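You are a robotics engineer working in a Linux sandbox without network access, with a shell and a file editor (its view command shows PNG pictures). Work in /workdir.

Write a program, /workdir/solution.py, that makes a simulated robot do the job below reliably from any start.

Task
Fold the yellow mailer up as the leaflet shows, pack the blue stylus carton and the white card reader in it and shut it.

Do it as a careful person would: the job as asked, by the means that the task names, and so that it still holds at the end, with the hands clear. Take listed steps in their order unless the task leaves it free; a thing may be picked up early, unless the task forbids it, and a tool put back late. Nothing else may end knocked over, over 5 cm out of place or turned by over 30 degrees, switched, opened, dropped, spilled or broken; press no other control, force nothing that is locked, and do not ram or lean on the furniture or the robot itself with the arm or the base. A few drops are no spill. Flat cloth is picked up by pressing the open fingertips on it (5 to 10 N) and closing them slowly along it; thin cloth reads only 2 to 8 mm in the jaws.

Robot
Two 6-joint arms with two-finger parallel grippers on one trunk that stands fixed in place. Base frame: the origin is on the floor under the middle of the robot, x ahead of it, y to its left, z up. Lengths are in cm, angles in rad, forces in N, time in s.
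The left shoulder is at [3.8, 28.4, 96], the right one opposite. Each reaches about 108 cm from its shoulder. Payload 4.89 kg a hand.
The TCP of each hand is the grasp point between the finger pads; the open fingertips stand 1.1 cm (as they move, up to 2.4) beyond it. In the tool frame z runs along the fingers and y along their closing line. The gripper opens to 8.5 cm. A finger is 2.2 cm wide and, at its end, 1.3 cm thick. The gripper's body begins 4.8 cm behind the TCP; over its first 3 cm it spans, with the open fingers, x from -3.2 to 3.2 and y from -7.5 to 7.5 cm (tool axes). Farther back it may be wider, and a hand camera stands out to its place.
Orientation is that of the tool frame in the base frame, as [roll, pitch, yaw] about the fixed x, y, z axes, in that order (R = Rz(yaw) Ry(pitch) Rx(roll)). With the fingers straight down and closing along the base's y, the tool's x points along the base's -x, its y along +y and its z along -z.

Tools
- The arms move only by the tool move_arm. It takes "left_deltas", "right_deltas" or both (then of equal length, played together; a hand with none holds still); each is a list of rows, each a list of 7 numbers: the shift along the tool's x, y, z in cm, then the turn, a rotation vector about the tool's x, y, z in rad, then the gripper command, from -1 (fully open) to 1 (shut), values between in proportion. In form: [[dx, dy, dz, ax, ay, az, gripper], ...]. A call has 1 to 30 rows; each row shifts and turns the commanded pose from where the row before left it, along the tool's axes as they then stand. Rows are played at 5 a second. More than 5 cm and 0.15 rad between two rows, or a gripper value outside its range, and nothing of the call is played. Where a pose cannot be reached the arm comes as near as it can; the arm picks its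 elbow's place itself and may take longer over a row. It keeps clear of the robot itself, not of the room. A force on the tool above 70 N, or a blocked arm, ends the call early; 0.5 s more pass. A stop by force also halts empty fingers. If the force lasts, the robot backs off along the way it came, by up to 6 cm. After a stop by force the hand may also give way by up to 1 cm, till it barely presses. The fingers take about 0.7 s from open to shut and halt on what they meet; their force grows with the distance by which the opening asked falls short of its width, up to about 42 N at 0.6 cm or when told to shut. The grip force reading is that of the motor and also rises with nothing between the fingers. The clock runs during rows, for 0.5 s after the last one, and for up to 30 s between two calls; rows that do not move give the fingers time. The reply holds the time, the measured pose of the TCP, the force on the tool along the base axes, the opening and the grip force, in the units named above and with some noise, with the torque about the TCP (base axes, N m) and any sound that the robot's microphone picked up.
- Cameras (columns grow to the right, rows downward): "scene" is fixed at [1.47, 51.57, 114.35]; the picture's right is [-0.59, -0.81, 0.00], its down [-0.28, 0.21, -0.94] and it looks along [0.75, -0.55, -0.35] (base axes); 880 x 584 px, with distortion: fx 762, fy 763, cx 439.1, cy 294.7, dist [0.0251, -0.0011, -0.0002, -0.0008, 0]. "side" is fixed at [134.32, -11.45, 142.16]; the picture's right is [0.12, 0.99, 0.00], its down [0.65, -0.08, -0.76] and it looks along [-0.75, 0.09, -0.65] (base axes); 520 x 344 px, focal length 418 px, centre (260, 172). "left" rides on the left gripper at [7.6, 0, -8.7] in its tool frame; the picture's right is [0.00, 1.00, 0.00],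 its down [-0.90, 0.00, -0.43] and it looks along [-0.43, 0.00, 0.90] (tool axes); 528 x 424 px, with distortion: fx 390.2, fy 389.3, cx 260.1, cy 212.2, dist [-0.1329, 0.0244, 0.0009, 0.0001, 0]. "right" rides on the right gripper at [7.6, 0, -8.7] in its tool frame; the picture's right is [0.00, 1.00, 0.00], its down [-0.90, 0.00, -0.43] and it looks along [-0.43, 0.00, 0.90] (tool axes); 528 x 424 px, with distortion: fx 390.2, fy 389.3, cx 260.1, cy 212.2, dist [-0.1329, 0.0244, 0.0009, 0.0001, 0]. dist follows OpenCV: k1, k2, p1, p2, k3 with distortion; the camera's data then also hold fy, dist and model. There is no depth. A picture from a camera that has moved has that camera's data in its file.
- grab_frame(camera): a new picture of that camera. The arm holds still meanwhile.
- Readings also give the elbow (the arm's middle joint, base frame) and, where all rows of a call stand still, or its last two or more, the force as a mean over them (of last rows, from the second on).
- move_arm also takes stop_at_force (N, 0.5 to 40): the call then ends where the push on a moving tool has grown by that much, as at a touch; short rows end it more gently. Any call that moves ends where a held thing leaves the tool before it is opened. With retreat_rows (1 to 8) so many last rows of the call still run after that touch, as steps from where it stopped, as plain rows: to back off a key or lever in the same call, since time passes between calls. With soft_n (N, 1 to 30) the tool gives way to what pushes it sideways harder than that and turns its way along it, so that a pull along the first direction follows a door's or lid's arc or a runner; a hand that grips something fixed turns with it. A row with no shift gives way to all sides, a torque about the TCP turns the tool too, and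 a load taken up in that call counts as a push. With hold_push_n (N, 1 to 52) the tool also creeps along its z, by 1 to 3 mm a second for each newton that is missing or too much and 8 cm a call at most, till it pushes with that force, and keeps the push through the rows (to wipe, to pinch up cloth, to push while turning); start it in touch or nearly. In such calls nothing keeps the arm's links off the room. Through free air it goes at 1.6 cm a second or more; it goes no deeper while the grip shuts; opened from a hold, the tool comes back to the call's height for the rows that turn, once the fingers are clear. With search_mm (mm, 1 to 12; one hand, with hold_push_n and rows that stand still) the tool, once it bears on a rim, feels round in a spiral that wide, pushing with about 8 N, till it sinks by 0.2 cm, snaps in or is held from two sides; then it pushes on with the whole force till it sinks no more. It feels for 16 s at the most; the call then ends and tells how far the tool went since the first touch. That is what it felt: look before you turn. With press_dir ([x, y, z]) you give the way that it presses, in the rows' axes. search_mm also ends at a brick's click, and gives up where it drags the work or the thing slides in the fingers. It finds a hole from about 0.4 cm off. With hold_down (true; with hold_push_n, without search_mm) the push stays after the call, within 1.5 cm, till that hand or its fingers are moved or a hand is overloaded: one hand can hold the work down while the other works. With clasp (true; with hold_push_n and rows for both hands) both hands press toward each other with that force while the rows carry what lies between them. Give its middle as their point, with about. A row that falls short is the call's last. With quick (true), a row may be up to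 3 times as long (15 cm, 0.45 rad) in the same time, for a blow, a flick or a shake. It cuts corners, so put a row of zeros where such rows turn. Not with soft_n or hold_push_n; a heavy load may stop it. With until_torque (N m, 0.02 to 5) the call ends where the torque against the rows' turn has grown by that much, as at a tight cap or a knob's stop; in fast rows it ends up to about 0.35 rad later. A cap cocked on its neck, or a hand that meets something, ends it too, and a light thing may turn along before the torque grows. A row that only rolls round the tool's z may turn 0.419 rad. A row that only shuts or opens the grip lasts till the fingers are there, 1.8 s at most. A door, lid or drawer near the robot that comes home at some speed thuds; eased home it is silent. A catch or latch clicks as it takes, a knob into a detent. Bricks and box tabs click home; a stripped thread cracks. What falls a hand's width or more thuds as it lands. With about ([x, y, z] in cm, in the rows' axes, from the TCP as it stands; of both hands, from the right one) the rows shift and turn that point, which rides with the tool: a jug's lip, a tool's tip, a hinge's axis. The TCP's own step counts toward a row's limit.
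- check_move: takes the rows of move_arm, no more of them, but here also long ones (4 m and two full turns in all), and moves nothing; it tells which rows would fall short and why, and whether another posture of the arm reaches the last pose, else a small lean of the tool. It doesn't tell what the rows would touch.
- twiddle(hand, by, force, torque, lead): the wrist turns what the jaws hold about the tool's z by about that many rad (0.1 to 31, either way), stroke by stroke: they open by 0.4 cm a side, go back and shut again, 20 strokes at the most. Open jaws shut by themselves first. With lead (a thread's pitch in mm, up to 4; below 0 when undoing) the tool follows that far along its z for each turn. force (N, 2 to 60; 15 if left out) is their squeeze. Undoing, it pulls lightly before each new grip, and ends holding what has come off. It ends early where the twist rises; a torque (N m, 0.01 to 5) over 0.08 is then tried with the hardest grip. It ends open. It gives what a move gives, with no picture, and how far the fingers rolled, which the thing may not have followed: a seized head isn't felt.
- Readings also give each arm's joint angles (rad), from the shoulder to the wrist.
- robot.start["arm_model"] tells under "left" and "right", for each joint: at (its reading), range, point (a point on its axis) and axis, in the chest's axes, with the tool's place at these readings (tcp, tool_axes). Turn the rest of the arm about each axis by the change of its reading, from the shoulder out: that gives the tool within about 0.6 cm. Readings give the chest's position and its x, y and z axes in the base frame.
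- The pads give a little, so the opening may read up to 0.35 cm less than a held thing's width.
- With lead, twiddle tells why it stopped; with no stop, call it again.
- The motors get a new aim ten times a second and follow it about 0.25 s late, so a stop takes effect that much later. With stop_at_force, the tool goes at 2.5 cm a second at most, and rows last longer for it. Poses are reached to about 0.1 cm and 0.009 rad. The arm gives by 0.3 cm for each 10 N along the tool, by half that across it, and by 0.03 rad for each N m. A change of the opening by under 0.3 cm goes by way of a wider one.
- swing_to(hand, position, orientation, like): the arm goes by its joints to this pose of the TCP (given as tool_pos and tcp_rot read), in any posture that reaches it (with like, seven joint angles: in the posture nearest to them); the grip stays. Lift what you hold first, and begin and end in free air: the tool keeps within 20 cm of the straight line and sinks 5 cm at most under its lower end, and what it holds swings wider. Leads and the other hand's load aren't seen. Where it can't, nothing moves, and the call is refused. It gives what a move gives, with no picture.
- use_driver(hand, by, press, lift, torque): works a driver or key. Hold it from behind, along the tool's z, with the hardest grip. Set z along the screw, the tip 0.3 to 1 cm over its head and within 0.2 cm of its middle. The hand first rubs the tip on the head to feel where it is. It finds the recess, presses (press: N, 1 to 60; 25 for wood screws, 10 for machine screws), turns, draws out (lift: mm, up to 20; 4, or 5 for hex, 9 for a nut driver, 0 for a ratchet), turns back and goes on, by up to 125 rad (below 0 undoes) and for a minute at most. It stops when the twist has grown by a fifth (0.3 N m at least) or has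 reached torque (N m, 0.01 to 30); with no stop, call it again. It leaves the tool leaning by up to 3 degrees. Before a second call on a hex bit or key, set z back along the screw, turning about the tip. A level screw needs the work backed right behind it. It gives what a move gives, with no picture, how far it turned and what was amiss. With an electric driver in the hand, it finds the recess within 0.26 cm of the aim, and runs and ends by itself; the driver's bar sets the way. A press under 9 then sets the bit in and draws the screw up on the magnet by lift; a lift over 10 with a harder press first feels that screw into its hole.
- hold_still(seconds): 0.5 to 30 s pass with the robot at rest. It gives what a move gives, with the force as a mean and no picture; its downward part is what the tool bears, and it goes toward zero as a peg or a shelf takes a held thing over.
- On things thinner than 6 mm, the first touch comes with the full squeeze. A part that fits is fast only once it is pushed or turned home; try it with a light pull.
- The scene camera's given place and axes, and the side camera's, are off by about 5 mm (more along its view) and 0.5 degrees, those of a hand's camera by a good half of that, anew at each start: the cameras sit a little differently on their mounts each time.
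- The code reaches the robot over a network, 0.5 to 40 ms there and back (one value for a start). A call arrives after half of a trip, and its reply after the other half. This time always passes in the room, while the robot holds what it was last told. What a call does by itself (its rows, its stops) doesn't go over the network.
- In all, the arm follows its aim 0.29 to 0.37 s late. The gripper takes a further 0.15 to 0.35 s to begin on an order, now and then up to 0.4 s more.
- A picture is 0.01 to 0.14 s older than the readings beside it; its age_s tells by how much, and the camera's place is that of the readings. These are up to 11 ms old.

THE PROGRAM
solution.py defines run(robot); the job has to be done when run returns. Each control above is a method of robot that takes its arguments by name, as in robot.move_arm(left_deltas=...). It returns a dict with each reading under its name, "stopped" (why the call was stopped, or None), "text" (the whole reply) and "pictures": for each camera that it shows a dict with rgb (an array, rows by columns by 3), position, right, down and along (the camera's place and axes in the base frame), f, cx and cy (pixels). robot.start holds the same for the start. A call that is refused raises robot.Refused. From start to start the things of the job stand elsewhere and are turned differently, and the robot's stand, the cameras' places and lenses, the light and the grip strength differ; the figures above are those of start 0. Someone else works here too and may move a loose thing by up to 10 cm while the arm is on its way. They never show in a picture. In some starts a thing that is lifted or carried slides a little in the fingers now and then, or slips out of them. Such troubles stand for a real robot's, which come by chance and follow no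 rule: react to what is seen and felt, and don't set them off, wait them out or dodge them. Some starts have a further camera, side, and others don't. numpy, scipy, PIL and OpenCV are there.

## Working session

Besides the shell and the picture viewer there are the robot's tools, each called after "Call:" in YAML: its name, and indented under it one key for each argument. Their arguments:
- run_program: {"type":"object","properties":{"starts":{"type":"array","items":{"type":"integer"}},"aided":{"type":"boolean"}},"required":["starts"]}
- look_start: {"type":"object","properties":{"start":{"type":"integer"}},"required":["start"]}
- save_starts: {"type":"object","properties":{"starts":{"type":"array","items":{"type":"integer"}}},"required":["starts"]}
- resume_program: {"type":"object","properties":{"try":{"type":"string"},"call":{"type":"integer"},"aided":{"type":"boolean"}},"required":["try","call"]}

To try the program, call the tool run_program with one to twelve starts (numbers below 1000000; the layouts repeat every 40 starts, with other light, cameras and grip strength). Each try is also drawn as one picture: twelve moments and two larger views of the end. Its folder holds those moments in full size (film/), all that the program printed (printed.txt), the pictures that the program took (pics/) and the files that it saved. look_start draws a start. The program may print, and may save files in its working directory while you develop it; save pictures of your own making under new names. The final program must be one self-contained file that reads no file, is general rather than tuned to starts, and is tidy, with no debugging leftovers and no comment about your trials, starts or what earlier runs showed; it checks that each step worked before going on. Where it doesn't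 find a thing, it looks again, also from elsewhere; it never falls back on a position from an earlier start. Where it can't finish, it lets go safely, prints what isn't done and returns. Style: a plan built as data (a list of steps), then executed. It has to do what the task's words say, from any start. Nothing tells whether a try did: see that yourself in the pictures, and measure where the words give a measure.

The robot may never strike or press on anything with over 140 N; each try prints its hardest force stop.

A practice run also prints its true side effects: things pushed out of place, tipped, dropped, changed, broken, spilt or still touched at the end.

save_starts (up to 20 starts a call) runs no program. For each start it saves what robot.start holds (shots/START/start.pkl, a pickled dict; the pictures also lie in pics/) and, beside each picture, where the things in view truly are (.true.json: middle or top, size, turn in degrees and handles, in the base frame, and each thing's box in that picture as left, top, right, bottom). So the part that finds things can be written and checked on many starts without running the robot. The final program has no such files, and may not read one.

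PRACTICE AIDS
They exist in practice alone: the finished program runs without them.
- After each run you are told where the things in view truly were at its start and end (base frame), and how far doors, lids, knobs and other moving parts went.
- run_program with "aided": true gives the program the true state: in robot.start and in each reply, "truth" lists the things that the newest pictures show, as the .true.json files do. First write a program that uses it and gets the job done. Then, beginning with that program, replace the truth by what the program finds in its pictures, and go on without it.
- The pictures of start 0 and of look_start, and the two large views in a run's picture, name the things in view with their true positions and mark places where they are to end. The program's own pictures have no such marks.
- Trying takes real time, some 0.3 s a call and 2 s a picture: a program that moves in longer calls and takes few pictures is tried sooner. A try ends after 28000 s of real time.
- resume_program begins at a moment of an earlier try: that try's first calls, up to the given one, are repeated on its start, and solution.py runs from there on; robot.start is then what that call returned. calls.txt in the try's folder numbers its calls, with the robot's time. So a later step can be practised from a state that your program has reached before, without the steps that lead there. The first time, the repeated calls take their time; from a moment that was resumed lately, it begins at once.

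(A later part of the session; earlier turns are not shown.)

```bash
cd /workdir && cat src/a_geom.py src/b_rig.py
```

```text
"""Fold a roll-end mailer, pack a stylus carton and a card reader in it, and shut it.

The mailer's frame: u across it (to its right), v from the front wall toward the lid, z up
from the table. Lengths are in cm, and angles in degrees unless they go to the robot.
"""
import copy
import functools
import heapq
import itertools
import re
from collections import namedtuple

import cv2
import numpy as np
from scipy.spatial import cKDTree
from scipy.spatial.transform import Rotation

X, Y, Z = np.eye(3)
LEFT, RIGHT = -1, 1
NAME = {LEFT: "left", RIGHT: "right"}


class Failed(Exception):
    """A step cannot be brought to a good end."""


# ---------------------------------------------------------------- geometry

def vec(*values):
    return np.array(values, float)


def norm(v):
    return float(np.linalg.norm(v))


def unit(v):
    return np.asarray(v, float) / norm(v)


def sin(degrees):
    return np.sin(np.radians(degrees))


def cos(degrees):
    return np.cos(np.radians(degrees))


def wrap(degrees, period=360):
    return (degrees + period / 2) % period - period / 2


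def span(start, end, step):
    """Evenly spaced values from start to end, at most step apart."""
    return np.linspace(start, end, max(2, int(np.ceil(abs(end - start) / step)) + 1))


def ramp(x, xs, ys):
    return float(np.interp(x, xs, ys))


def turn(axis, degrees):
    x, y, z = axis
    cross = np.array([[0, -z, y], [z, 0, -x], [-y, x, 0]])
    return np.eye(3) + sin(degrees) * cross + (1 - cos(degrees)) * cross @ cross


def rotvec(matrix):
    return Rotation.from_matrix(matrix).as_rotvec()


def filled(outline):
    """Points about a centimetre apart all over a polygon."""
    outline = np.array(outline, np.float32)
    (left, low), (right, high) = outline.min(axis=0), outline.max(axis=0)
    return np.array([(u, v) for u in span(left, right, 1) for v in span(low, high, 1)
                     if cv2.pointPolygonTest(outline, (float(u), float(v)), True) > -0.3])


# ---------------------------------------------------------------- the gripper

OPEN = 8.5
PAD_WIDTH, PAD_THICK = 2.2, 0.75
UPRIGHT = np.column_stack([-Y, -X, -Z])
CAMERA_PLACE, CAMERA_AXIS = vec(7.6, 0, -8.7), vec(-0.43, 0, 0.90)
Pose = namedtuple("Pose", "p R width")


def tip_reach(width):
    """How far the fingertips stand beyond the TCP at this opening."""
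    return 1.13 + 0.93 * (np.sqrt(5.7 ** 2 - (width / 2 - 0.5) ** 2) - 4.293)


def lean(out=0.0, back=0.0, twist=0.0, side=RIGHT):
    """A tool orientation in the mailer's frame.

    With all at zero the fingers point down and close along u, with the camera to the front.
    The wrist leans out to the given side and back toward the lid; a twist of 90 brings the
    camera round to that side.
    """
    tilt = Rotation.from_rotvec([-back, side * out, 0], degrees=True).as_matrix()
    return tilt @ turn(Z, side * twist) @ UPRIGHT


def tips_at(point, R, width=0.0):
    """The pose with the middle between the fingertips at point."""
    return Pose(np.asarray(point, float) - R[:, 2] * tip_reach(width), R, width)


def tip_extent(R, normal):
    """How far the shut fingertips stand out from their middle, against normal."""
    x, y, z = R.T @ normal
    return abs(x) * PAD_WIDTH / 2 + max(abs(y) * PAD_THICK, abs(y) * 1.3 + z * 0.7)


def tips_on(point, normal, R):
    """The pose in which the shut fingertips just touch a plane at point."""
    return tips_at(point + normal * tip_extent(R, normal), R)


def viewing(point, R, distance):
    """The pose in which the hand's camera looks at point, with the fingers out of its way."""
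    return Pose(point - R @ (distance * CAMERA_AXIS + CAMERA_PLACE), R, OPEN)


def shifted(pose, by):
    return pose._replace(p=pose.p + by)


def opened(pose, width):
    return pose._replace(width=width)


def drawn_back(pose, by):
    return shifted(pose, -by * pose.R[:, 2])


# ---------------------------------------------------------------- the mailer

CARD = 0.28
Panel = namedtuple("Panel", "parent pivot out length outline")


def mirrored(half):
    return half + [(-u, v) for u, v in reversed(half)]


def blank_panels():
    """Each panel as it lies flat: a point of its crease, the way out from there, its outline."""
    notch = [(1.2 * cos(a), -10.85 + 1.2 * sin(a)) for a in (70, 35, 0)]
    round_end = [(5.0 + 2.2 * cos(a), 23.9 + 2.2 * sin(a)) for a in (0, 22, 45, 68, 90)]
    panels = {
        "base": Panel(None, (0, 0), (0, 1), 0, mirrored([(8.83, -5.15), (8.83, 5.15)])),
        "front": Panel("base", (0, -5.15), (0, -1), 5.7,
                       mirrored(notch + [(8.5, -10.85), (8.5, -5.15)])),
        "back": Panel("base", (0, 5.15), (0, 1), 5.8, mirrored([(8.5, 5.15), (8.5, 10.95)])),
        "lid": Panel("back", (0, 10.95), (0, 1), 9.97, mirrored([(7.72, 10.95), (7.72, 20.92)])),
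        "tuck": Panel("lid", (0, 20.92), (0, 1), 5.18, mirrored([(7.2, 20.92)] + round_end)),
    }
    ear = [(8.5, 5.42), (12.85, 5.42), (13.15, 5.72), (13.15, 9.1), (10.8, 10.55), (8.5, 10.7)]
    sides = {
        "front ear": ("front", (8.5, -5.15), 4.65, [(u, -v) for u, v in reversed(ear)]),
        "back ear": ("back", (8.5, 5.15), 4.65, ear),
        "outer": ("base", (8.83, 0), 5.8, [(8.83, -5.2), (14.63, -5.2), (14.63, 5.2), (8.83, 5.2)]),
        "top": ("outer", (14.63, 0), 0.69,
                [(14.63, -4.85), (15.32, -4.85), (15.32, 4.85), (14.63, 4.85)]),
        "inner": ("top", (15.32, 0), 5.48,
                  [(15.32, -4.85), (20.8, -4.5), (20.8, 4.5), (15.32, 4.85)]),
        "wing": ("lid", (7.72, 10.95), 4.78,
                 [(7.72, 11.25), (8.9, 11.6), (10.1, 12.45), (11.3, 13.75), (12.5, 15.5),
                  (12.5, 18.6), (7.72, 20.25)]),
    }
    for side in NAME:
        for name, (parent, (u0, v0), length, outline) in sides.items():
            parent = parent if parent in ("base", "front", "back", "lid") else (parent, side)
            outline = [(side * u, v) for u, v in outline][::side]
            panels[name, side] = Panel(parent, (side * u0, v0), (side, 0), length, outline)
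    return panels


PANELS = blank_panels()
CREASES = list(PANELS)[1:]
PANEL_POINTS = {name: filled(panel.outline) for name, panel in PANELS.items()}


@functools.lru_cache(maxsize=512)
def folding(name, angle):
    """The turn and the shift of a panel about its own crease."""
    panel = PANELS[name]
    pivot = vec(*panel.pivot, CARD / 2)
    fold = turn((panel.out[1], -panel.out[0], 0), angle)
    return fold, pivot - fold @ pivot


class Mailer:
    """Where the mailer lies and how far each crease is folded."""

    def __init__(self, origin, yaw, folds=None):
        self.origin, self.yaw = np.array(origin, float), float(yaw)
        self.R = turn(Z, self.yaw)
        self.folds = dict.fromkeys(CREASES, 0.0) | (folds or {})
        self.placings = {"base": (np.eye(3), np.zeros(3))}

    def refolded(self, folds):
        return Mailer(self.origin, self.yaw, self.folds | folds)

    def point(self, own):
        return self.origin + self.R @ own

    def to_base(self, pose):
        return Pose(self.point(pose.p), self.R @ pose.R, pose.width)

    def to_own(self, pose):
        return Pose(self.R.T @ (pose.p - self.origin), self.R.T @ pose.R, pose.width)

    def moved(self, dx, dy, dyaw):
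        return Mailer(self.origin + (dx, dy, 0), self.yaw + dyaw, self.folds)

    def lies_as(self, other, shift, swing):
        return norm(self.origin - other.origin) < shift and abs(wrap(self.yaw - other.yaw)) < swing

    def placing(self, name):
        """The turn and the shift that take a panel from where it lies flat to where it is."""
        if name not in self.placings:
            R, t = self.placing(PANELS[name].parent)
            fold, shift = folding(name, self.folds[name])
            self.placings[name] = R @ fold, t + R @ shift
        return self.placings[name]

    def spot(self, name, radius, along=0.0):
        """A point on a panel's outer face, radius from its crease, and the normal there."""
        panel = PANELS[name]
        out = vec(*panel.out, 0)
        R, t = self.placing(name)
        flat = vec(*panel.pivot, 0) + radius * out + along * np.abs(out[[1, 0, 2]])
        return R @ flat + t, -R[:, 2]

    def edge(self, name, along):
        """A point of a panel's free edge and the way out along the panel."""
        point = self.spot(name, PANELS[name].length, along)[0]
        return point, unit(point - self.spot(name, 0, along)[0])

    def footprint(self):
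        """Points all over the ground under the mailer, in the base frame."""
        points = []
        for name in PANELS:
            R, t = self.placing(name)
            points.append(PANEL_POINTS[name] @ R[:, :2].T + t)
        return (self.origin + np.vstack(points) @ self.R.T)[:, :2]


# ---------------------------------------------------------------- the things to pack

Item = namedtuple("Item", "name size")
Place = namedtuple("Place", "middle yaw")
CARTON = Item("stylus carton", (13.0, 3.2, 1.7))
READER = Item("card reader", (6.6, 4.2, 1.6))
ITEMS = (CARTON, READER)


def footprint(item, place):
    length, width, _ = item.size
    points = filled(mirrored([(length / 2, -width / 2), (length / 2, width / 2)]))
    return place.middle[:2] + points @ turn(Z, place.yaw)[:2, :2].T


# ---------------------------------------------------------------- moving the arms

FAST, BRISK, SLOW, CREEP = 4.5, 1.5, 0.7, 0.2  # cm a row
ROWS_A_CALL = 30


def between(a, b, share):
    """The pose part of the way from a to b, with the fingertips on a straight line."""
    R = a.R @ Rotation.from_rotvec(share * rotvec(a.R.T @ b.R)).as_matrix()
    tip = (1 - share) * (a.p + 2 * a.R[:, 2]) + share * (b.p + 2 * b.R[:, 2])
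    return Pose(tip - 2 * R[:, 2], R, (1 - share) * a.width + share * b.width)


class Rig:
    """Both arms, driven by poses in the base frame."""

    def __init__(self, robot):
        self.robot = robot
        self.reading = robot.start
        self.aim = {side: self.pose(side) for side in NAME}
        self.clicks = 0  # how many the microphone has picked up
        self.taken_at = None  # while the right hand carries a thing, the pose in which it took it

    def pose(self, side):
        name = NAME[side]
        R = Rotation.from_euler("xyz", self.reading[name + "_tcp_rot"]).as_matrix()
        return Pose(vec(*self.reading[name + "_tool_pos"]), R, self.reading[name + "_width"])

    def has_grip(self):
        """Whether the right hand's fingers still stand as wide as the thing that they took."""
        return abs(self.pose(RIGHT).width - self.taken_at.width + 0.1) < 0.5

    def adopt(self, side):
        """Takes the measured pose of a hand that nothing loads as its commanded pose."""
        self.aim[side] = opened(self.pose(side), self.aim[side].width)

    def row_to(self, side, pose):
        aim = self.aim[side]
        self.aim[side] = pose
        grip = float(np.clip(1 - 2 * pose.width / OPEN, -1, 1))
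        return [*(aim.R.T @ (pose.p - aim.p)).tolist(), *rotvec(aim.R.T @ pose.R).tolist(), grip]

    def subdivide(self, paths, speed):
        """Cuts the hands' paths into steps that are short enough for a row."""
        swing = min(0.14, 0.04 + 0.05 * speed)
        at, steps = dict(self.aim), []
        for goals in zip(*paths.values()):
            goals = dict(zip(paths, goals))
            rows = max(max(norm(goal.p - at[side].p) / speed,
                           norm(rotvec(at[side].R.T @ goal.R)) / swing)
                       for side, goal in goals.items())
            count = max(1, int(np.ceil(rows)))
            steps += [{side: between(at[side], goals[side], (i + 1) / count) for side in paths}
                      for i in range(count)]
            at |= goals
        return steps

    def play(self, paths, speed, **options):
        """Moves along lists of poses, one for each hand; gives why it stopped, or None.

        A stop only because card has left the fingers does not end the move.
        """
        steps, slips = self.subdivide(paths, speed), 0
        while steps:
            now, steps = steps[:ROWS_A_CALL], steps[ROWS_A_CALL:]
            rows = {NAME[side] + "_deltas": [self.row_to(side, step[side]) for step in now]
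                    for side in paths}
            self.reading = self.robot.move_arm(**rows, **options)
            self.clicks += bool(re.search("heard.*click", self.reading["text"]))
            stopped = self.reading["stopped"]
            if not stopped:
                continue
            row = re.search(r"stopped in row (\d+)", self.reading["text"])
            steps = now[int(np.clip(int(row[1]) if row else 1, 1, len(now))) - 1:] + steps
            for side in paths:
                self.aim[side] = opened(self.pose(side), steps[0][side].width)
            slips += 1
            if "left the tool" not in stopped or slips > 4 or self.taken_at:
                return stopped
            steps = self.subdivide({side: [step[side] for step in steps] for side in paths}, speed)
        return None

    def travel(self, paths, speed=FAST, slack=0.6):
        """Moves through free air and comes to rest within slack of the end of the paths."""
        for near in (0.6, slack):
            stopped = self.play({side: path + path[-1:] * 2 for side, path in paths.items()}, speed)
            if stopped:
                raise Failed(stopped)
            for side in paths:
                self.adopt(side)
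            if all(norm(self.aim[side].p - path[-1].p) < near for side, path in paths.items()):
                return
            paths = {side: path[-1:] for side, path in paths.items()}
        raise Failed("a hand cannot get to its goal")

    def feel(self, paths, force, speed=SLOW):
        """Moves until a hand meets this force; tells whether one did."""
        return self.play(paths, speed, stop_at_force=force) is not None

    def push_down(self, side, force, width=None, rows=4, **options):
        """Builds up a downward push where the hand stands."""
        aim = self.aim[side] if width is None else opened(self.aim[side], width)
        self.play({side: [aim] * rows}, CREEP, hold_push_n=force,
                  press_dir=(aim.R.T @ -Z).tolist(), **options)

    def picture(self, side):
        return self.robot.grab_frame(camera=NAME[side])["pictures"][NAME[side]]
```

```bash
cd /workdir && cat src/c_eyes.py
```

```text
# ---------------------------------------------------------------- pictures

def sampled(image, pixels, outside=0.0):
    """The image's values at a table of pixel positions."""
    return cv2.remap(image, np.ascontiguousarray(pixels, np.float32), None, cv2.INTER_LINEAR,
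                     borderMode=cv2.BORDER_CONSTANT, borderValue=outside)


def hand_balls(pose, whole):
    """Balls, as middle and radius, that enclose a hand's fingers or the whole hand."""
    reach = tip_reach(pose.width)
    balls = [((x, sign * (pose.width / 2 + out), reach - back), radius + 0.4 * whole)
             for sign in (-1, 1) for x in (-0.7, 0.1, 0.8)
             for out, back, radius in ((0.45, 0.4, 0.8), (0.7, 1.2, 0.95), (0.7, 2.2, 1.0),
                                       (0.8, 3.2, 1.1), (1.0, 4.4, 1.6))]
    if whole:
        balls += [((0, sign * (pose.width / 4 + 2.8), -5), 2.8) for sign in (-1, 1)]
        balls += [((0, 0, z), 4.8) for z in range(-9, -34, -4)]
        balls += [((8, 0, -10), 3.2), ((-5.5, 0, -11), 3.0)]
    return [(pose.p + pose.R @ middle, radius) for middle, radius in balls]


class View:
    """A hand camera's picture, with the colour measures that tell the things apart."""

    def __init__(self, picture, side, hands):
        self.side = side
        self.eye = vec(*picture["position"])
        axes = np.column_stack([picture[name] for name in ("right", "down", "along")])
        self.axes = Rotation.from_matrix(axes).as_matrix()
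        self.focal = vec(picture["f"], picture.get("fy", picture["f"]))
        self.centre = vec(picture["cx"], picture["cy"])
        self.distortion = vec(*picture.get("dist", np.zeros(5)))
        red, green, blue = cv2.split(cv2.GaussianBlur(np.float32(picture["rgb"]), (0, 0), 0.7))
        self.free = self.clear_of(hands, red.shape)
        self.card = green - 1.3 * blue
        self.yellow = np.clip(((green - blue) / (green + blue + 8) - 0.40) / 0.08, -1, 1)
        self.yellow[self.free == 0] = 0
        self.blue = np.clip((blue - red) / (blue + red + 8), -0.3, 0.3)
        self.white = np.log(blue + 8)

    def clear_of(self, hands, shape):
        """Marks the pixels in which no hand is in the way."""
        pixels = np.float32(np.dstack(np.meshgrid(*(np.arange(1.5, n, 4) for n in shape[::-1]))))
        rays = self.rays(pixels.reshape(-1, 2))
        free = np.ones(len(rays), bool)
        for side, pose in hands.items():
            for middle, radius in hand_balls(pose, side != self.side):
                way = middle - self.eye
                free &= rays @ way < np.sqrt(max(0, way @ way - radius ** 2))
        return cv2.resize(np.float32(free.reshape(pixels.shape[:2])), shape[::-1])

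    def remounted(self, error):
        """The same picture from a camera shifted and turned by error, in its own axes."""
        view = copy.copy(self)
        view.eye = self.eye + self.axes @ error[:3]
        view.axes = self.axes @ Rotation.from_rotvec(error[3:], degrees=True).as_matrix()
        return view

    def rays(self, pixels):
        flat = cv2.undistortPoints(((pixels - self.centre) / self.focal)[:, None], np.eye(3),
                                   self.distortion)[:, 0]
        rays = np.column_stack([flat, np.ones(len(flat))]) @ self.axes.T
        return rays / np.linalg.norm(rays, axis=1, keepdims=True)

    def project(self, points):
        own = (points - self.eye) @ self.axes
        x, y = np.moveaxis(np.clip(own[..., :2] / np.maximum(own[..., 2:], 0.1), -1.2, 1.2), -1, 0)
        k1, k2, p1, p2, k3 = self.distortion
        r = x * x + y * y
        scale = 1 + r * (k1 + r * (k2 + r * k3))
        bent = [x * scale + 2 * p1 * x * y + p2 * (r + 2 * x * x),
                y * scale + 2 * p2 * x * y + p1 * (r + 2 * y * y)]
        return self.centre + self.focal * np.stack(bent, -1)

    def from_above(self, image, middle, yaw, radius, grain):
        """The level square around middle, drawn with its rows along yaw; NaN where unseen."""
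        steps = np.arange(-round(radius / grain), round(radius / grain) + 1) * grain
        along, across, _ = turn(Z, yaw).T
        points = middle + steps[None, :, None] * along + steps[:, None, None] * across
        pixels = self.project(points)
        return points, np.where(sampled(self.free, pixels) > 0.99, sampled(image, pixels), np.nan)


# ---------------------------------------------------------------- matching the mailer

class Outlines:
    """Points along the outlines of all panels, as they lie flat."""
    GRAIN = 0.1

    def __init__(self):
        rows = []
        self.labels = np.full((640, 640), -1, np.int32)
        for index, panel in enumerate(PANELS.values()):
            corners = np.array(panel.outline)
            cv2.fillPoly(self.labels, [np.int32(np.round(corners / self.GRAIN)) + 320], index)
            for start, end in zip(corners, np.roll(corners, -1, axis=0)):
                count = int(np.ceil(norm(end - start) / 0.8))
                step = (end - start) / count
                rows += [(index, *(start + (i + 0.5) * step), *step) for i in range(count)]
        rows = np.array(rows)
        self.panel = rows[:, 0].astype(int)
        self.points = np.column_stack([rows[:, 1:3], np.full(len(rows), CARD / 2)])
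        self.steps = np.column_stack([rows[:, 3:5], np.zeros(len(rows))])
        self.outward = np.cross(self.steps, Z) / np.linalg.norm(self.steps, axis=1, keepdims=True)
        neighbour = self.label_at(self.points + 0.12 * self.outward)
        self.crease = np.where(neighbour < 0, -1, np.maximum(neighbour, self.panel) - 1)
        self.splits = np.flatnonzero(np.diff(self.panel)) + 1

    def label_at(self, points):
        cells = np.clip(np.round(points[..., :2] / self.GRAIN) + 320, 0, 639).astype(int)
        return self.labels[cells[..., 1], cells[..., 0]]


OUTLINES = Outlines()


class Shape:
    """The outline points of a mailer in the base frame."""

    def __init__(self, mailer):
        turns, shifts = (np.array(part) for part in zip(*map(mailer.placing, PANELS)))
        self.turns, self.shifts = mailer.R @ turns, mailer.origin + shifts @ mailer.R.T
        self.normals = self.turns[OUTLINES.panel, :, 2]
        self.bends = np.array([mailer.folds[name] for name in CREASES])[OUTLINES.crease]
        self.points = self.turned(OUTLINES.points) + self.shifts[OUTLINES.panel]

    def turned(self, vectors):
        return np.einsum("nij,nj->ni", self.turns[OUTLINES.panel], vectors)

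    def on_faces(self, faces):
        return self.points + faces[:, None] * CARD / 2 * self.normals

    def cover(self, view):
        """The pixels that the mailer covers in a view."""
        corners = np.int32(view.project(self.points - self.turned(OUTLINES.steps) / 2) * 8)
        mask = np.zeros(view.yellow.shape, np.uint8)
        for polygon in np.split(corners, OUTLINES.splits):
            cv2.fillPoly(mask, [polygon], 1, shift=3)
        return mask

    def card_along(self, eye, points):
        """For the sight line to each point, how far along it other card comes first."""
        eyes = np.einsum("pji,pj->pi", self.turns, eye - self.shifts)[:, None]
        ways = (points - eye) @ self.turns
        share = (CARD / 2 - eyes[..., 2]) / (ways[..., 2] + 1e-9)
        panels = np.arange(len(PANELS))[:, None]
        hits = OUTLINES.label_at(eyes + share[..., None] * ways) == panels
        return np.where(hits & (panels != OUTLINES.panel), share, np.inf).min(axis=0)


class Edges:
    """The edges of a mailer that should show in a view, and what the picture has there."""

    def __init__(self, shape, view):
        sight = view.eye - shape.points
        self.view, self.faces = view, np.sign(np.sum(sight * shape.normals, axis=1))
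        outward = shape.turned(OUTLINES.outward)
        hidden = shape.card_along(view.eye, shape.points - 0.15 * outward) < 0.998
        backed = shape.card_along(view.eye, shape.points + 0.3 * outward) < np.inf
        points = shape.on_faces(self.faces)
        pixels = view.project(points)
        free = sampled(view.free, pixels[:, None])[:, 0] > 0.99
        sharp = (OUTLINES.crease < 0) | ((self.faces < 0) & (shape.bends > 40))
        self.shown = shown = np.flatnonzero(free & ~hidden & (sharp | ~backed))
        self.pixels = pixels[shown]
        along = view.project((points + shape.turned(OUTLINES.steps))[shown]) - self.pixels
        self.lengths = np.linalg.norm(along, axis=1) + 1e-6
        self.across = along[:, ::-1] * (-1, 1) * (self.faces[shown] / self.lengths)[:, None]
        self.backed = backed[shown]
        rims = view.project(shape.on_faces(-self.faces)[shown]) - self.pixels
        self.rims = np.maximum(0, np.sum(rims * self.across, axis=1))

    def weights(self):
        """The length that each point stands for; edges that fall together count once."""
        pairs = cKDTree(self.pixels).query_pairs(8, output_type="ndarray").T
        gaps, across = self.pixels[pairs[0]] - self.pixels[pairs[1]], self.across[pairs]
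        beside = np.sum(gaps * across[0], axis=1)
        along = np.linalg.norm(gaps - beside[:, None] * across[0], axis=1)
        shared = (np.maximum(0, 1 - along / 7) * (np.abs(beside) < 3.5)
                  * (np.abs(np.sum(across[0] * across[1], axis=1)) > 0.9))
        doubled = (shared * self.lengths[pairs[::-1]]).ravel()
        crowd = self.lengths + np.bincount(pairs.ravel(), doubled, len(self.lengths))
        return self.lengths * np.minimum(1, np.maximum(7, self.lengths) / crowd)

    def falls(self, offsets):
        """How steeply the card's colour falls off at these offsets beside each edge."""
        pixels = self.pixels[:, None] + offsets[..., None] * self.across[:, None]
        profiles = sampled(self.view.card, pixels, np.nan)
        level = np.maximum(profiles.max(axis=1, keepdims=True), 0) + 15
        return np.nan_to_num((profiles[:, :-2] - profiles[:, 2:]) / (2 * level))

    def strengths(self, reach):
        """How clear an edge there is, up to reach pixels aside; 1 is a good one.

        Before other card an edge is fainter, and the colour may rise again beyond its dark rim.
        """
        if not len(self.shown):
            return np.zeros((0, 2 * reach + 1))
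        offsets = np.arange(-reach - 1, reach + 2)[None]
        fall, rise = self.falls(offsets), -self.falls(offsets + self.rims[:, None])
        return np.where(self.backed[:, None], np.maximum(fall, rise) / 0.085, fall / 0.15)

    def support(self, slack=1):
        return np.clip(self.strengths(slack).max(axis=1), 0, 1)

    def misses(self, reach):
        """How far beside each edge the picture has one, and how sure that is."""
        strengths = self.strengths(reach + 1)
        nearness = 1 - 0.5 * np.linspace(-1, 1, 2 * reach + 1) ** 2
        best = 1 + np.argmax(strengths[:, 1:-1] * nearness, axis=1)
        before, peak, after = (strengths[np.arange(len(best)), best + k] for k in (-1, 0, 1))
        fine = np.clip(0.5 * (after - before) / np.maximum(2 * peak - before - after, 1e-6), -1, 1)
        sureness = np.clip(peak - 0.35, 0, 1) * self.weights() / np.where(self.backed, 10, 6)
        return best - reach - 1 + fine, sureness

    def drift(self, shape, view):
        """How far aside each edge comes to lie with a slightly different shape or view."""
        pixels = view.project(shape.on_faces(self.faces)[self.shown])
        return np.sum((pixels - self.pixels) * self.across, axis=1)


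def overlap(views, shape):
    """Yellow pixels that the mailer covers, less the others that it covers."""
    return sum(float(np.vdot(view.yellow, np.float32(shape.cover(view)))) for view in views)


def likeness(views, mailer):
    shape = Shape(mailer)
    edges = [Edges(shape, view) for view in views]
    return overlap(views, shape) / 4 + sum(e.weights() @ (e.support() - 0.45) for e in edges)


def agreement(views, mailer, slack=1):
    """The share of the mailer's edges that the pictures bear out."""
    edges = [Edges(Shape(mailer), view) for view in views]
    total = sum(e.lengths.sum() for e in edges)
    return sum(e.lengths @ e.support(slack) for e in edges) / max(300, total)


def adjust(scene, spreads, reaches):
    """Least squares on the edges, for values near zero that scene turns into mailer and views."""
    values = np.zeros(len(spreads))
    for reach in reaches:
        mailer, views = scene(values)
        edges = [Edges(Shape(mailer), view) for view in views]
        misses, weights = (np.concatenate(part) for part in zip(*(e.misses(reach) for e in edges)))
        slopes = []
        for nudge in np.diag(0.01 * spreads):
            mailer, views = scene(values + nudge)
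            shape = Shape(mailer)
            slopes.append(100 * np.concatenate([e.drift(shape, v) for e, v in zip(edges, views)]))
        slopes, step = np.array(slopes), np.zeros(len(spreads))
        for _ in range(5):
            weighted = slopes * weights / (1 + ((misses - step @ slopes) / (0.3 * reach)) ** 2)
            step = np.linalg.solve(weighted @ slopes.T + np.eye(len(spreads)),
                                   weighted @ misses - values / spreads)
        values = values + step * spreads
    return values


def polished(views, mailer, loose):
    """Fine fit of the mailer's place and creases; those not named as loose hardly give."""
    names = [name for name in CREASES if name in loose or abs(mailer.folds[name]) > 5]

    def scene(values):
        folds = {name: mailer.folds[name] + value for name, value in zip(names, values[3:])}
        return mailer.moved(*values[:3]).refolded(folds), views

    spreads = vec(1, 1, 3, *(6 if name in loose else 0.5 * len(views) for name in names))
    return scene(adjust(scene, spreads, (6, 4, 3, 2)))[0]


def rescanned(views, mailer, before, expected, margin):
    """Finds the angles of the creases that were worked on: all together, then one by one."""
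    def merit(option):
        surprise = sum(min(25, *np.abs(option.folds[name] - vec(before[name], angle)))
                       for name, angle in expected.items())
        return likeness(views, option) - 0.4 * len(views) * surprise

    def best(*choices):
        return max([mailer] + [mailer.refolded(folds) for folds in choices], key=merit)

    mailer = best(*({name: (1 - share) * before[name] + share * expected[name] for name in expected}
                    for share in np.linspace(0.2, 1, 5)))
    for name in (name for name in CREASES if name in expected):
        low, high = sorted((before[name], expected[name]))
        mailer = best(*({name: angle} for angle in span(low - 20, high + margin, 4)))
        mailer = best(*({name: mailer.folds[name] + by} for by in (-2, -1, 1, 2)))
    return mailer


def located(views, mailer, swings):
    """Searches the views for a mailer folded like this one and turned by about one of swings."""
    def climb(guess, stride):
        score = overlap(views, Shape(guess))
        for move in itertools.islice(itertools.cycle(np.diag(stride * vec(1, 1, 4))), 12):
            for option in (guess.moved(*move), guess.moved(*-move)):
                if (gain := overlap(views, Shape(option)) - score) > 0:
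                    guess, score = option, score + gain
                    break
        return score, guess

    spots = []
    for view in views:
        _, _, stats, middles = cv2.connectedComponentsWithStats(np.uint8(view.yellow > 0.1))
        if len(stats) > 1:
            largest = 1 + np.argmax(stats[1:, cv2.CC_STAT_AREA])
            ray = view.rays(middles[[largest]])[0]
            height = Shape(mailer).points[:, 2].mean()
            point = view.eye + ray * (height - view.eye[2]) / ray[2]
            spots.append((stats[largest, cv2.CC_STAT_AREA], point))
    guesses = [mailer]
    for yaw in swings if spots else ():
        turned = mailer.moved(0, 0, yaw)
        shift = max(spots, key=lambda spot: spot[0])[1] - Shape(turned).points.mean(axis=0)
        guesses.append(turned.moved(*shift[:2], 0))
    for stride, keep in ((2.5, 4), (1, 2), (0.35, 1)):
        ranked = sorted((climb(guess, stride) for guess in guesses), key=lambda pair: -pair[0])
        guesses = [guess for _, guess in ranked[:keep]]
    return guesses[0]


# ---------------------------------------------------------------- the table and the things

# How much a thing must stand out in the tray, where glare can whiten the carton, and on the table.
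LEAST_CONTRAST = {CARTON: (0.14, 0.14), READER: (0.62, 0.33)}
TRAY_RADIUS = 6.5


def table_corner(views, inside):
    """The table's corner that points to the robot: where two edges to the darker floor meet."""
    grain, run, total = 0.5, 50, 0
    for view in views:
        points, light = view.from_above(view.white, inside, -45, 50, grain)
        for axis in (0, 1):
            rise = np.clip(np.roll(light, -2, axis) - np.roll(light, 2, axis), -0.5, 0.5)
            mean = cv2.blur(np.nan_to_num(rise), (run, 1) if axis == 0 else (1, run))
            total = total + np.roll(mean, -run // 2, 1 - axis)
    near = total[:len(total) // 2 - 6, :len(total) // 2 - 6]
    return points[np.unravel_index(np.argmax(near), near.shape)][:2] if near.max() > 0.4 else None


def best_rectangle(view, item, tray, around, radius, yaws, grain):
    """The place where a rectangle of the thing's size stands out most on all four sides."""
    image, depth = (view.blue, item.size[2]) if item == CARTON else (view.white, 0.2)
    strip, found = round(0.6 / grain) | 1, []
    for yaw in yaws:
        points, picture = view.from_above(image, around - depth / 2 * Z, yaw, radius + 8, grain)
        unseen, picture = np.float32(np.isnan(picture)), np.nan_to_num(picture)
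        sight = np.abs((around - view.eye) @ turn(Z, yaw))
        sizes = (item.size[:2] + depth * sight[:2] / sight[2]) / grain
        sides = []
        for axis, (size, other) in enumerate((sizes[::-1], sizes)):
            window = (int(0.9 * other) | 1, strip)[::1 - 2 * axis]
            mean = np.where(cv2.blur(unseen, window) > 1e-3, np.nan, cv2.blur(picture, window))
            inner, outer = round((size - strip) / 2), round((size + strip) / 2)
            sides += [np.roll(mean, sign * inner, axis) - np.roll(mean, sign * outer, axis)
                      for sign in (-1, 1)]
        sides = np.clip(np.nan_to_num(sides), 0, 1)
        in_tray = np.linalg.norm(points[..., :2] - tray[:2], axis=2) < TRAY_RADIUS
        score = np.sqrt(np.sqrt(sides.prod(axis=0))) / np.where(in_tray, *LEAST_CONTRAST[item])
        score[np.linalg.norm(points[..., :2] - around[:2], axis=2) > radius] = 0
        at = np.unravel_index(np.argmax(score), score.shape)
        found.append((score[at], Place(points[at] + depth / 2 * Z, yaw)))
    return max(found, key=lambda pair: pair[0])


def spotted(views, item, tray, around, radius):
    """Where a thing lies within radius of around, or None; tray is the mailer's middle."""
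    found = []
    for view in views:
        match = functools.partial(best_rectangle, view, item, tray)
        _, rough = match(around, radius, range(0, 180, 6), 0.2 + radius / 400)
        found.append(match(rough.middle, 0.8, rough.yaw + np.arange(-5, 6), 0.06))
    score, place = max(found, key=lambda pair: pair[0])
    return place if score > 1 else None


def carton_offset(view, hand, depth):
    """How far toward the camera the held carton's middle is; its bottom is depth beyond the TCP."""
    xs, ys = np.meshgrid(span(2.5, 11, 0.05), span(-1.2, 1.2, 0.2))
    points = hand.p + np.dstack([xs, ys, np.full_like(xs, depth)]) @ hand.R.T
    blue = sampled(view.blue, view.project(points)).mean(axis=0)
    fall = blue[:-6] - blue[6:]
    return xs[0, np.argmax(fall) + 3] - CARTON.size[0] / 2 if fall.max() > 0.2 else None


class Eyes:
    """Takes pictures with the hand cameras and keeps track of how these sit on their mounts."""

    def __init__(self, rig):
        self.rig = rig
        self.errors = {side: np.zeros(6) for side in NAME}
        self.calibrated = False

    def view(self, side):
        picture = self.rig.picture(side)
        hands = {hand: self.rig.pose(hand) for hand in NAME}
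        return View(picture, side, hands).remounted(self.errors[side])

    def find_blank(self, views, guess):
        """The flat blank, with the height at which it lies, or None."""
        mailer = located(views, guess, range(0, 360, 30))

        def scene(values):
            return Mailer(mailer.origin + values[:3], mailer.yaw + values[3]), views

        mailer = scene(adjust(scene, vec(2, 2, 3, 4), (12, 8, 6, 4, 3)))[0]
        return mailer if agreement(views, mailer, 4) > 0.65 else None

    def calibrate(self, views, mailer):
        """Fits the errors of both mounts, and the blank's place, to views from all round."""
        def scene(values):
            errors = dict(zip(NAME, values[3:].reshape(2, 6)))
            return mailer.moved(*values[:3]), [view.remounted(errors[view.side]) for view in views]

        values = adjust(scene, vec(1, 1, 2, *[0.15] * 12), (12, 8, 5, 3, 2))
        mailer, views = scene(values)
        if agreement(views, mailer) < 0.75:
            raise Failed("the views of the blank do not agree")
        for side, error in zip(NAME, values[3:].reshape(2, 6)):
            self.errors[side] = self.errors[side] + error
        self.calibrated = True
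        return mailer

    def refit(self, views, mailer, expected):
        """The mailer as the views show it; expected holds the angles that were worked toward."""
        def settled(guess, loose=expected, margin=20):
            for _ in range(2 * bool(loose)):
                guess = rescanned(views, guess, mailer.folds, loose, margin)
                guess = polished(views, guess, expected)
            return polished(views, guess, expected)

        def best(*options):
            return max(options, key=lambda option: likeness(views, option))

        fit, slack = settled(mailer), 1 if self.calibrated else 4
        if agreement(views, fit, slack) < 0.74:
            guesses = [mailer] + [mailer.refolded(expected)] * bool(expected)
            swings = (-15, 0, 15) if self.calibrated else range(0, 360, 30)
            fit = best(fit, *(settled(located(views, guess, swings)) for guess in guesses))
        if self.calibrated and len(views) > 1 and agreement(views, fit) < 0.84:
            fit = best(fit, settled(fit, mailer.folds | expected, 60))
        return fit if agreement(views, fit, slack) > 0.55 else None
```

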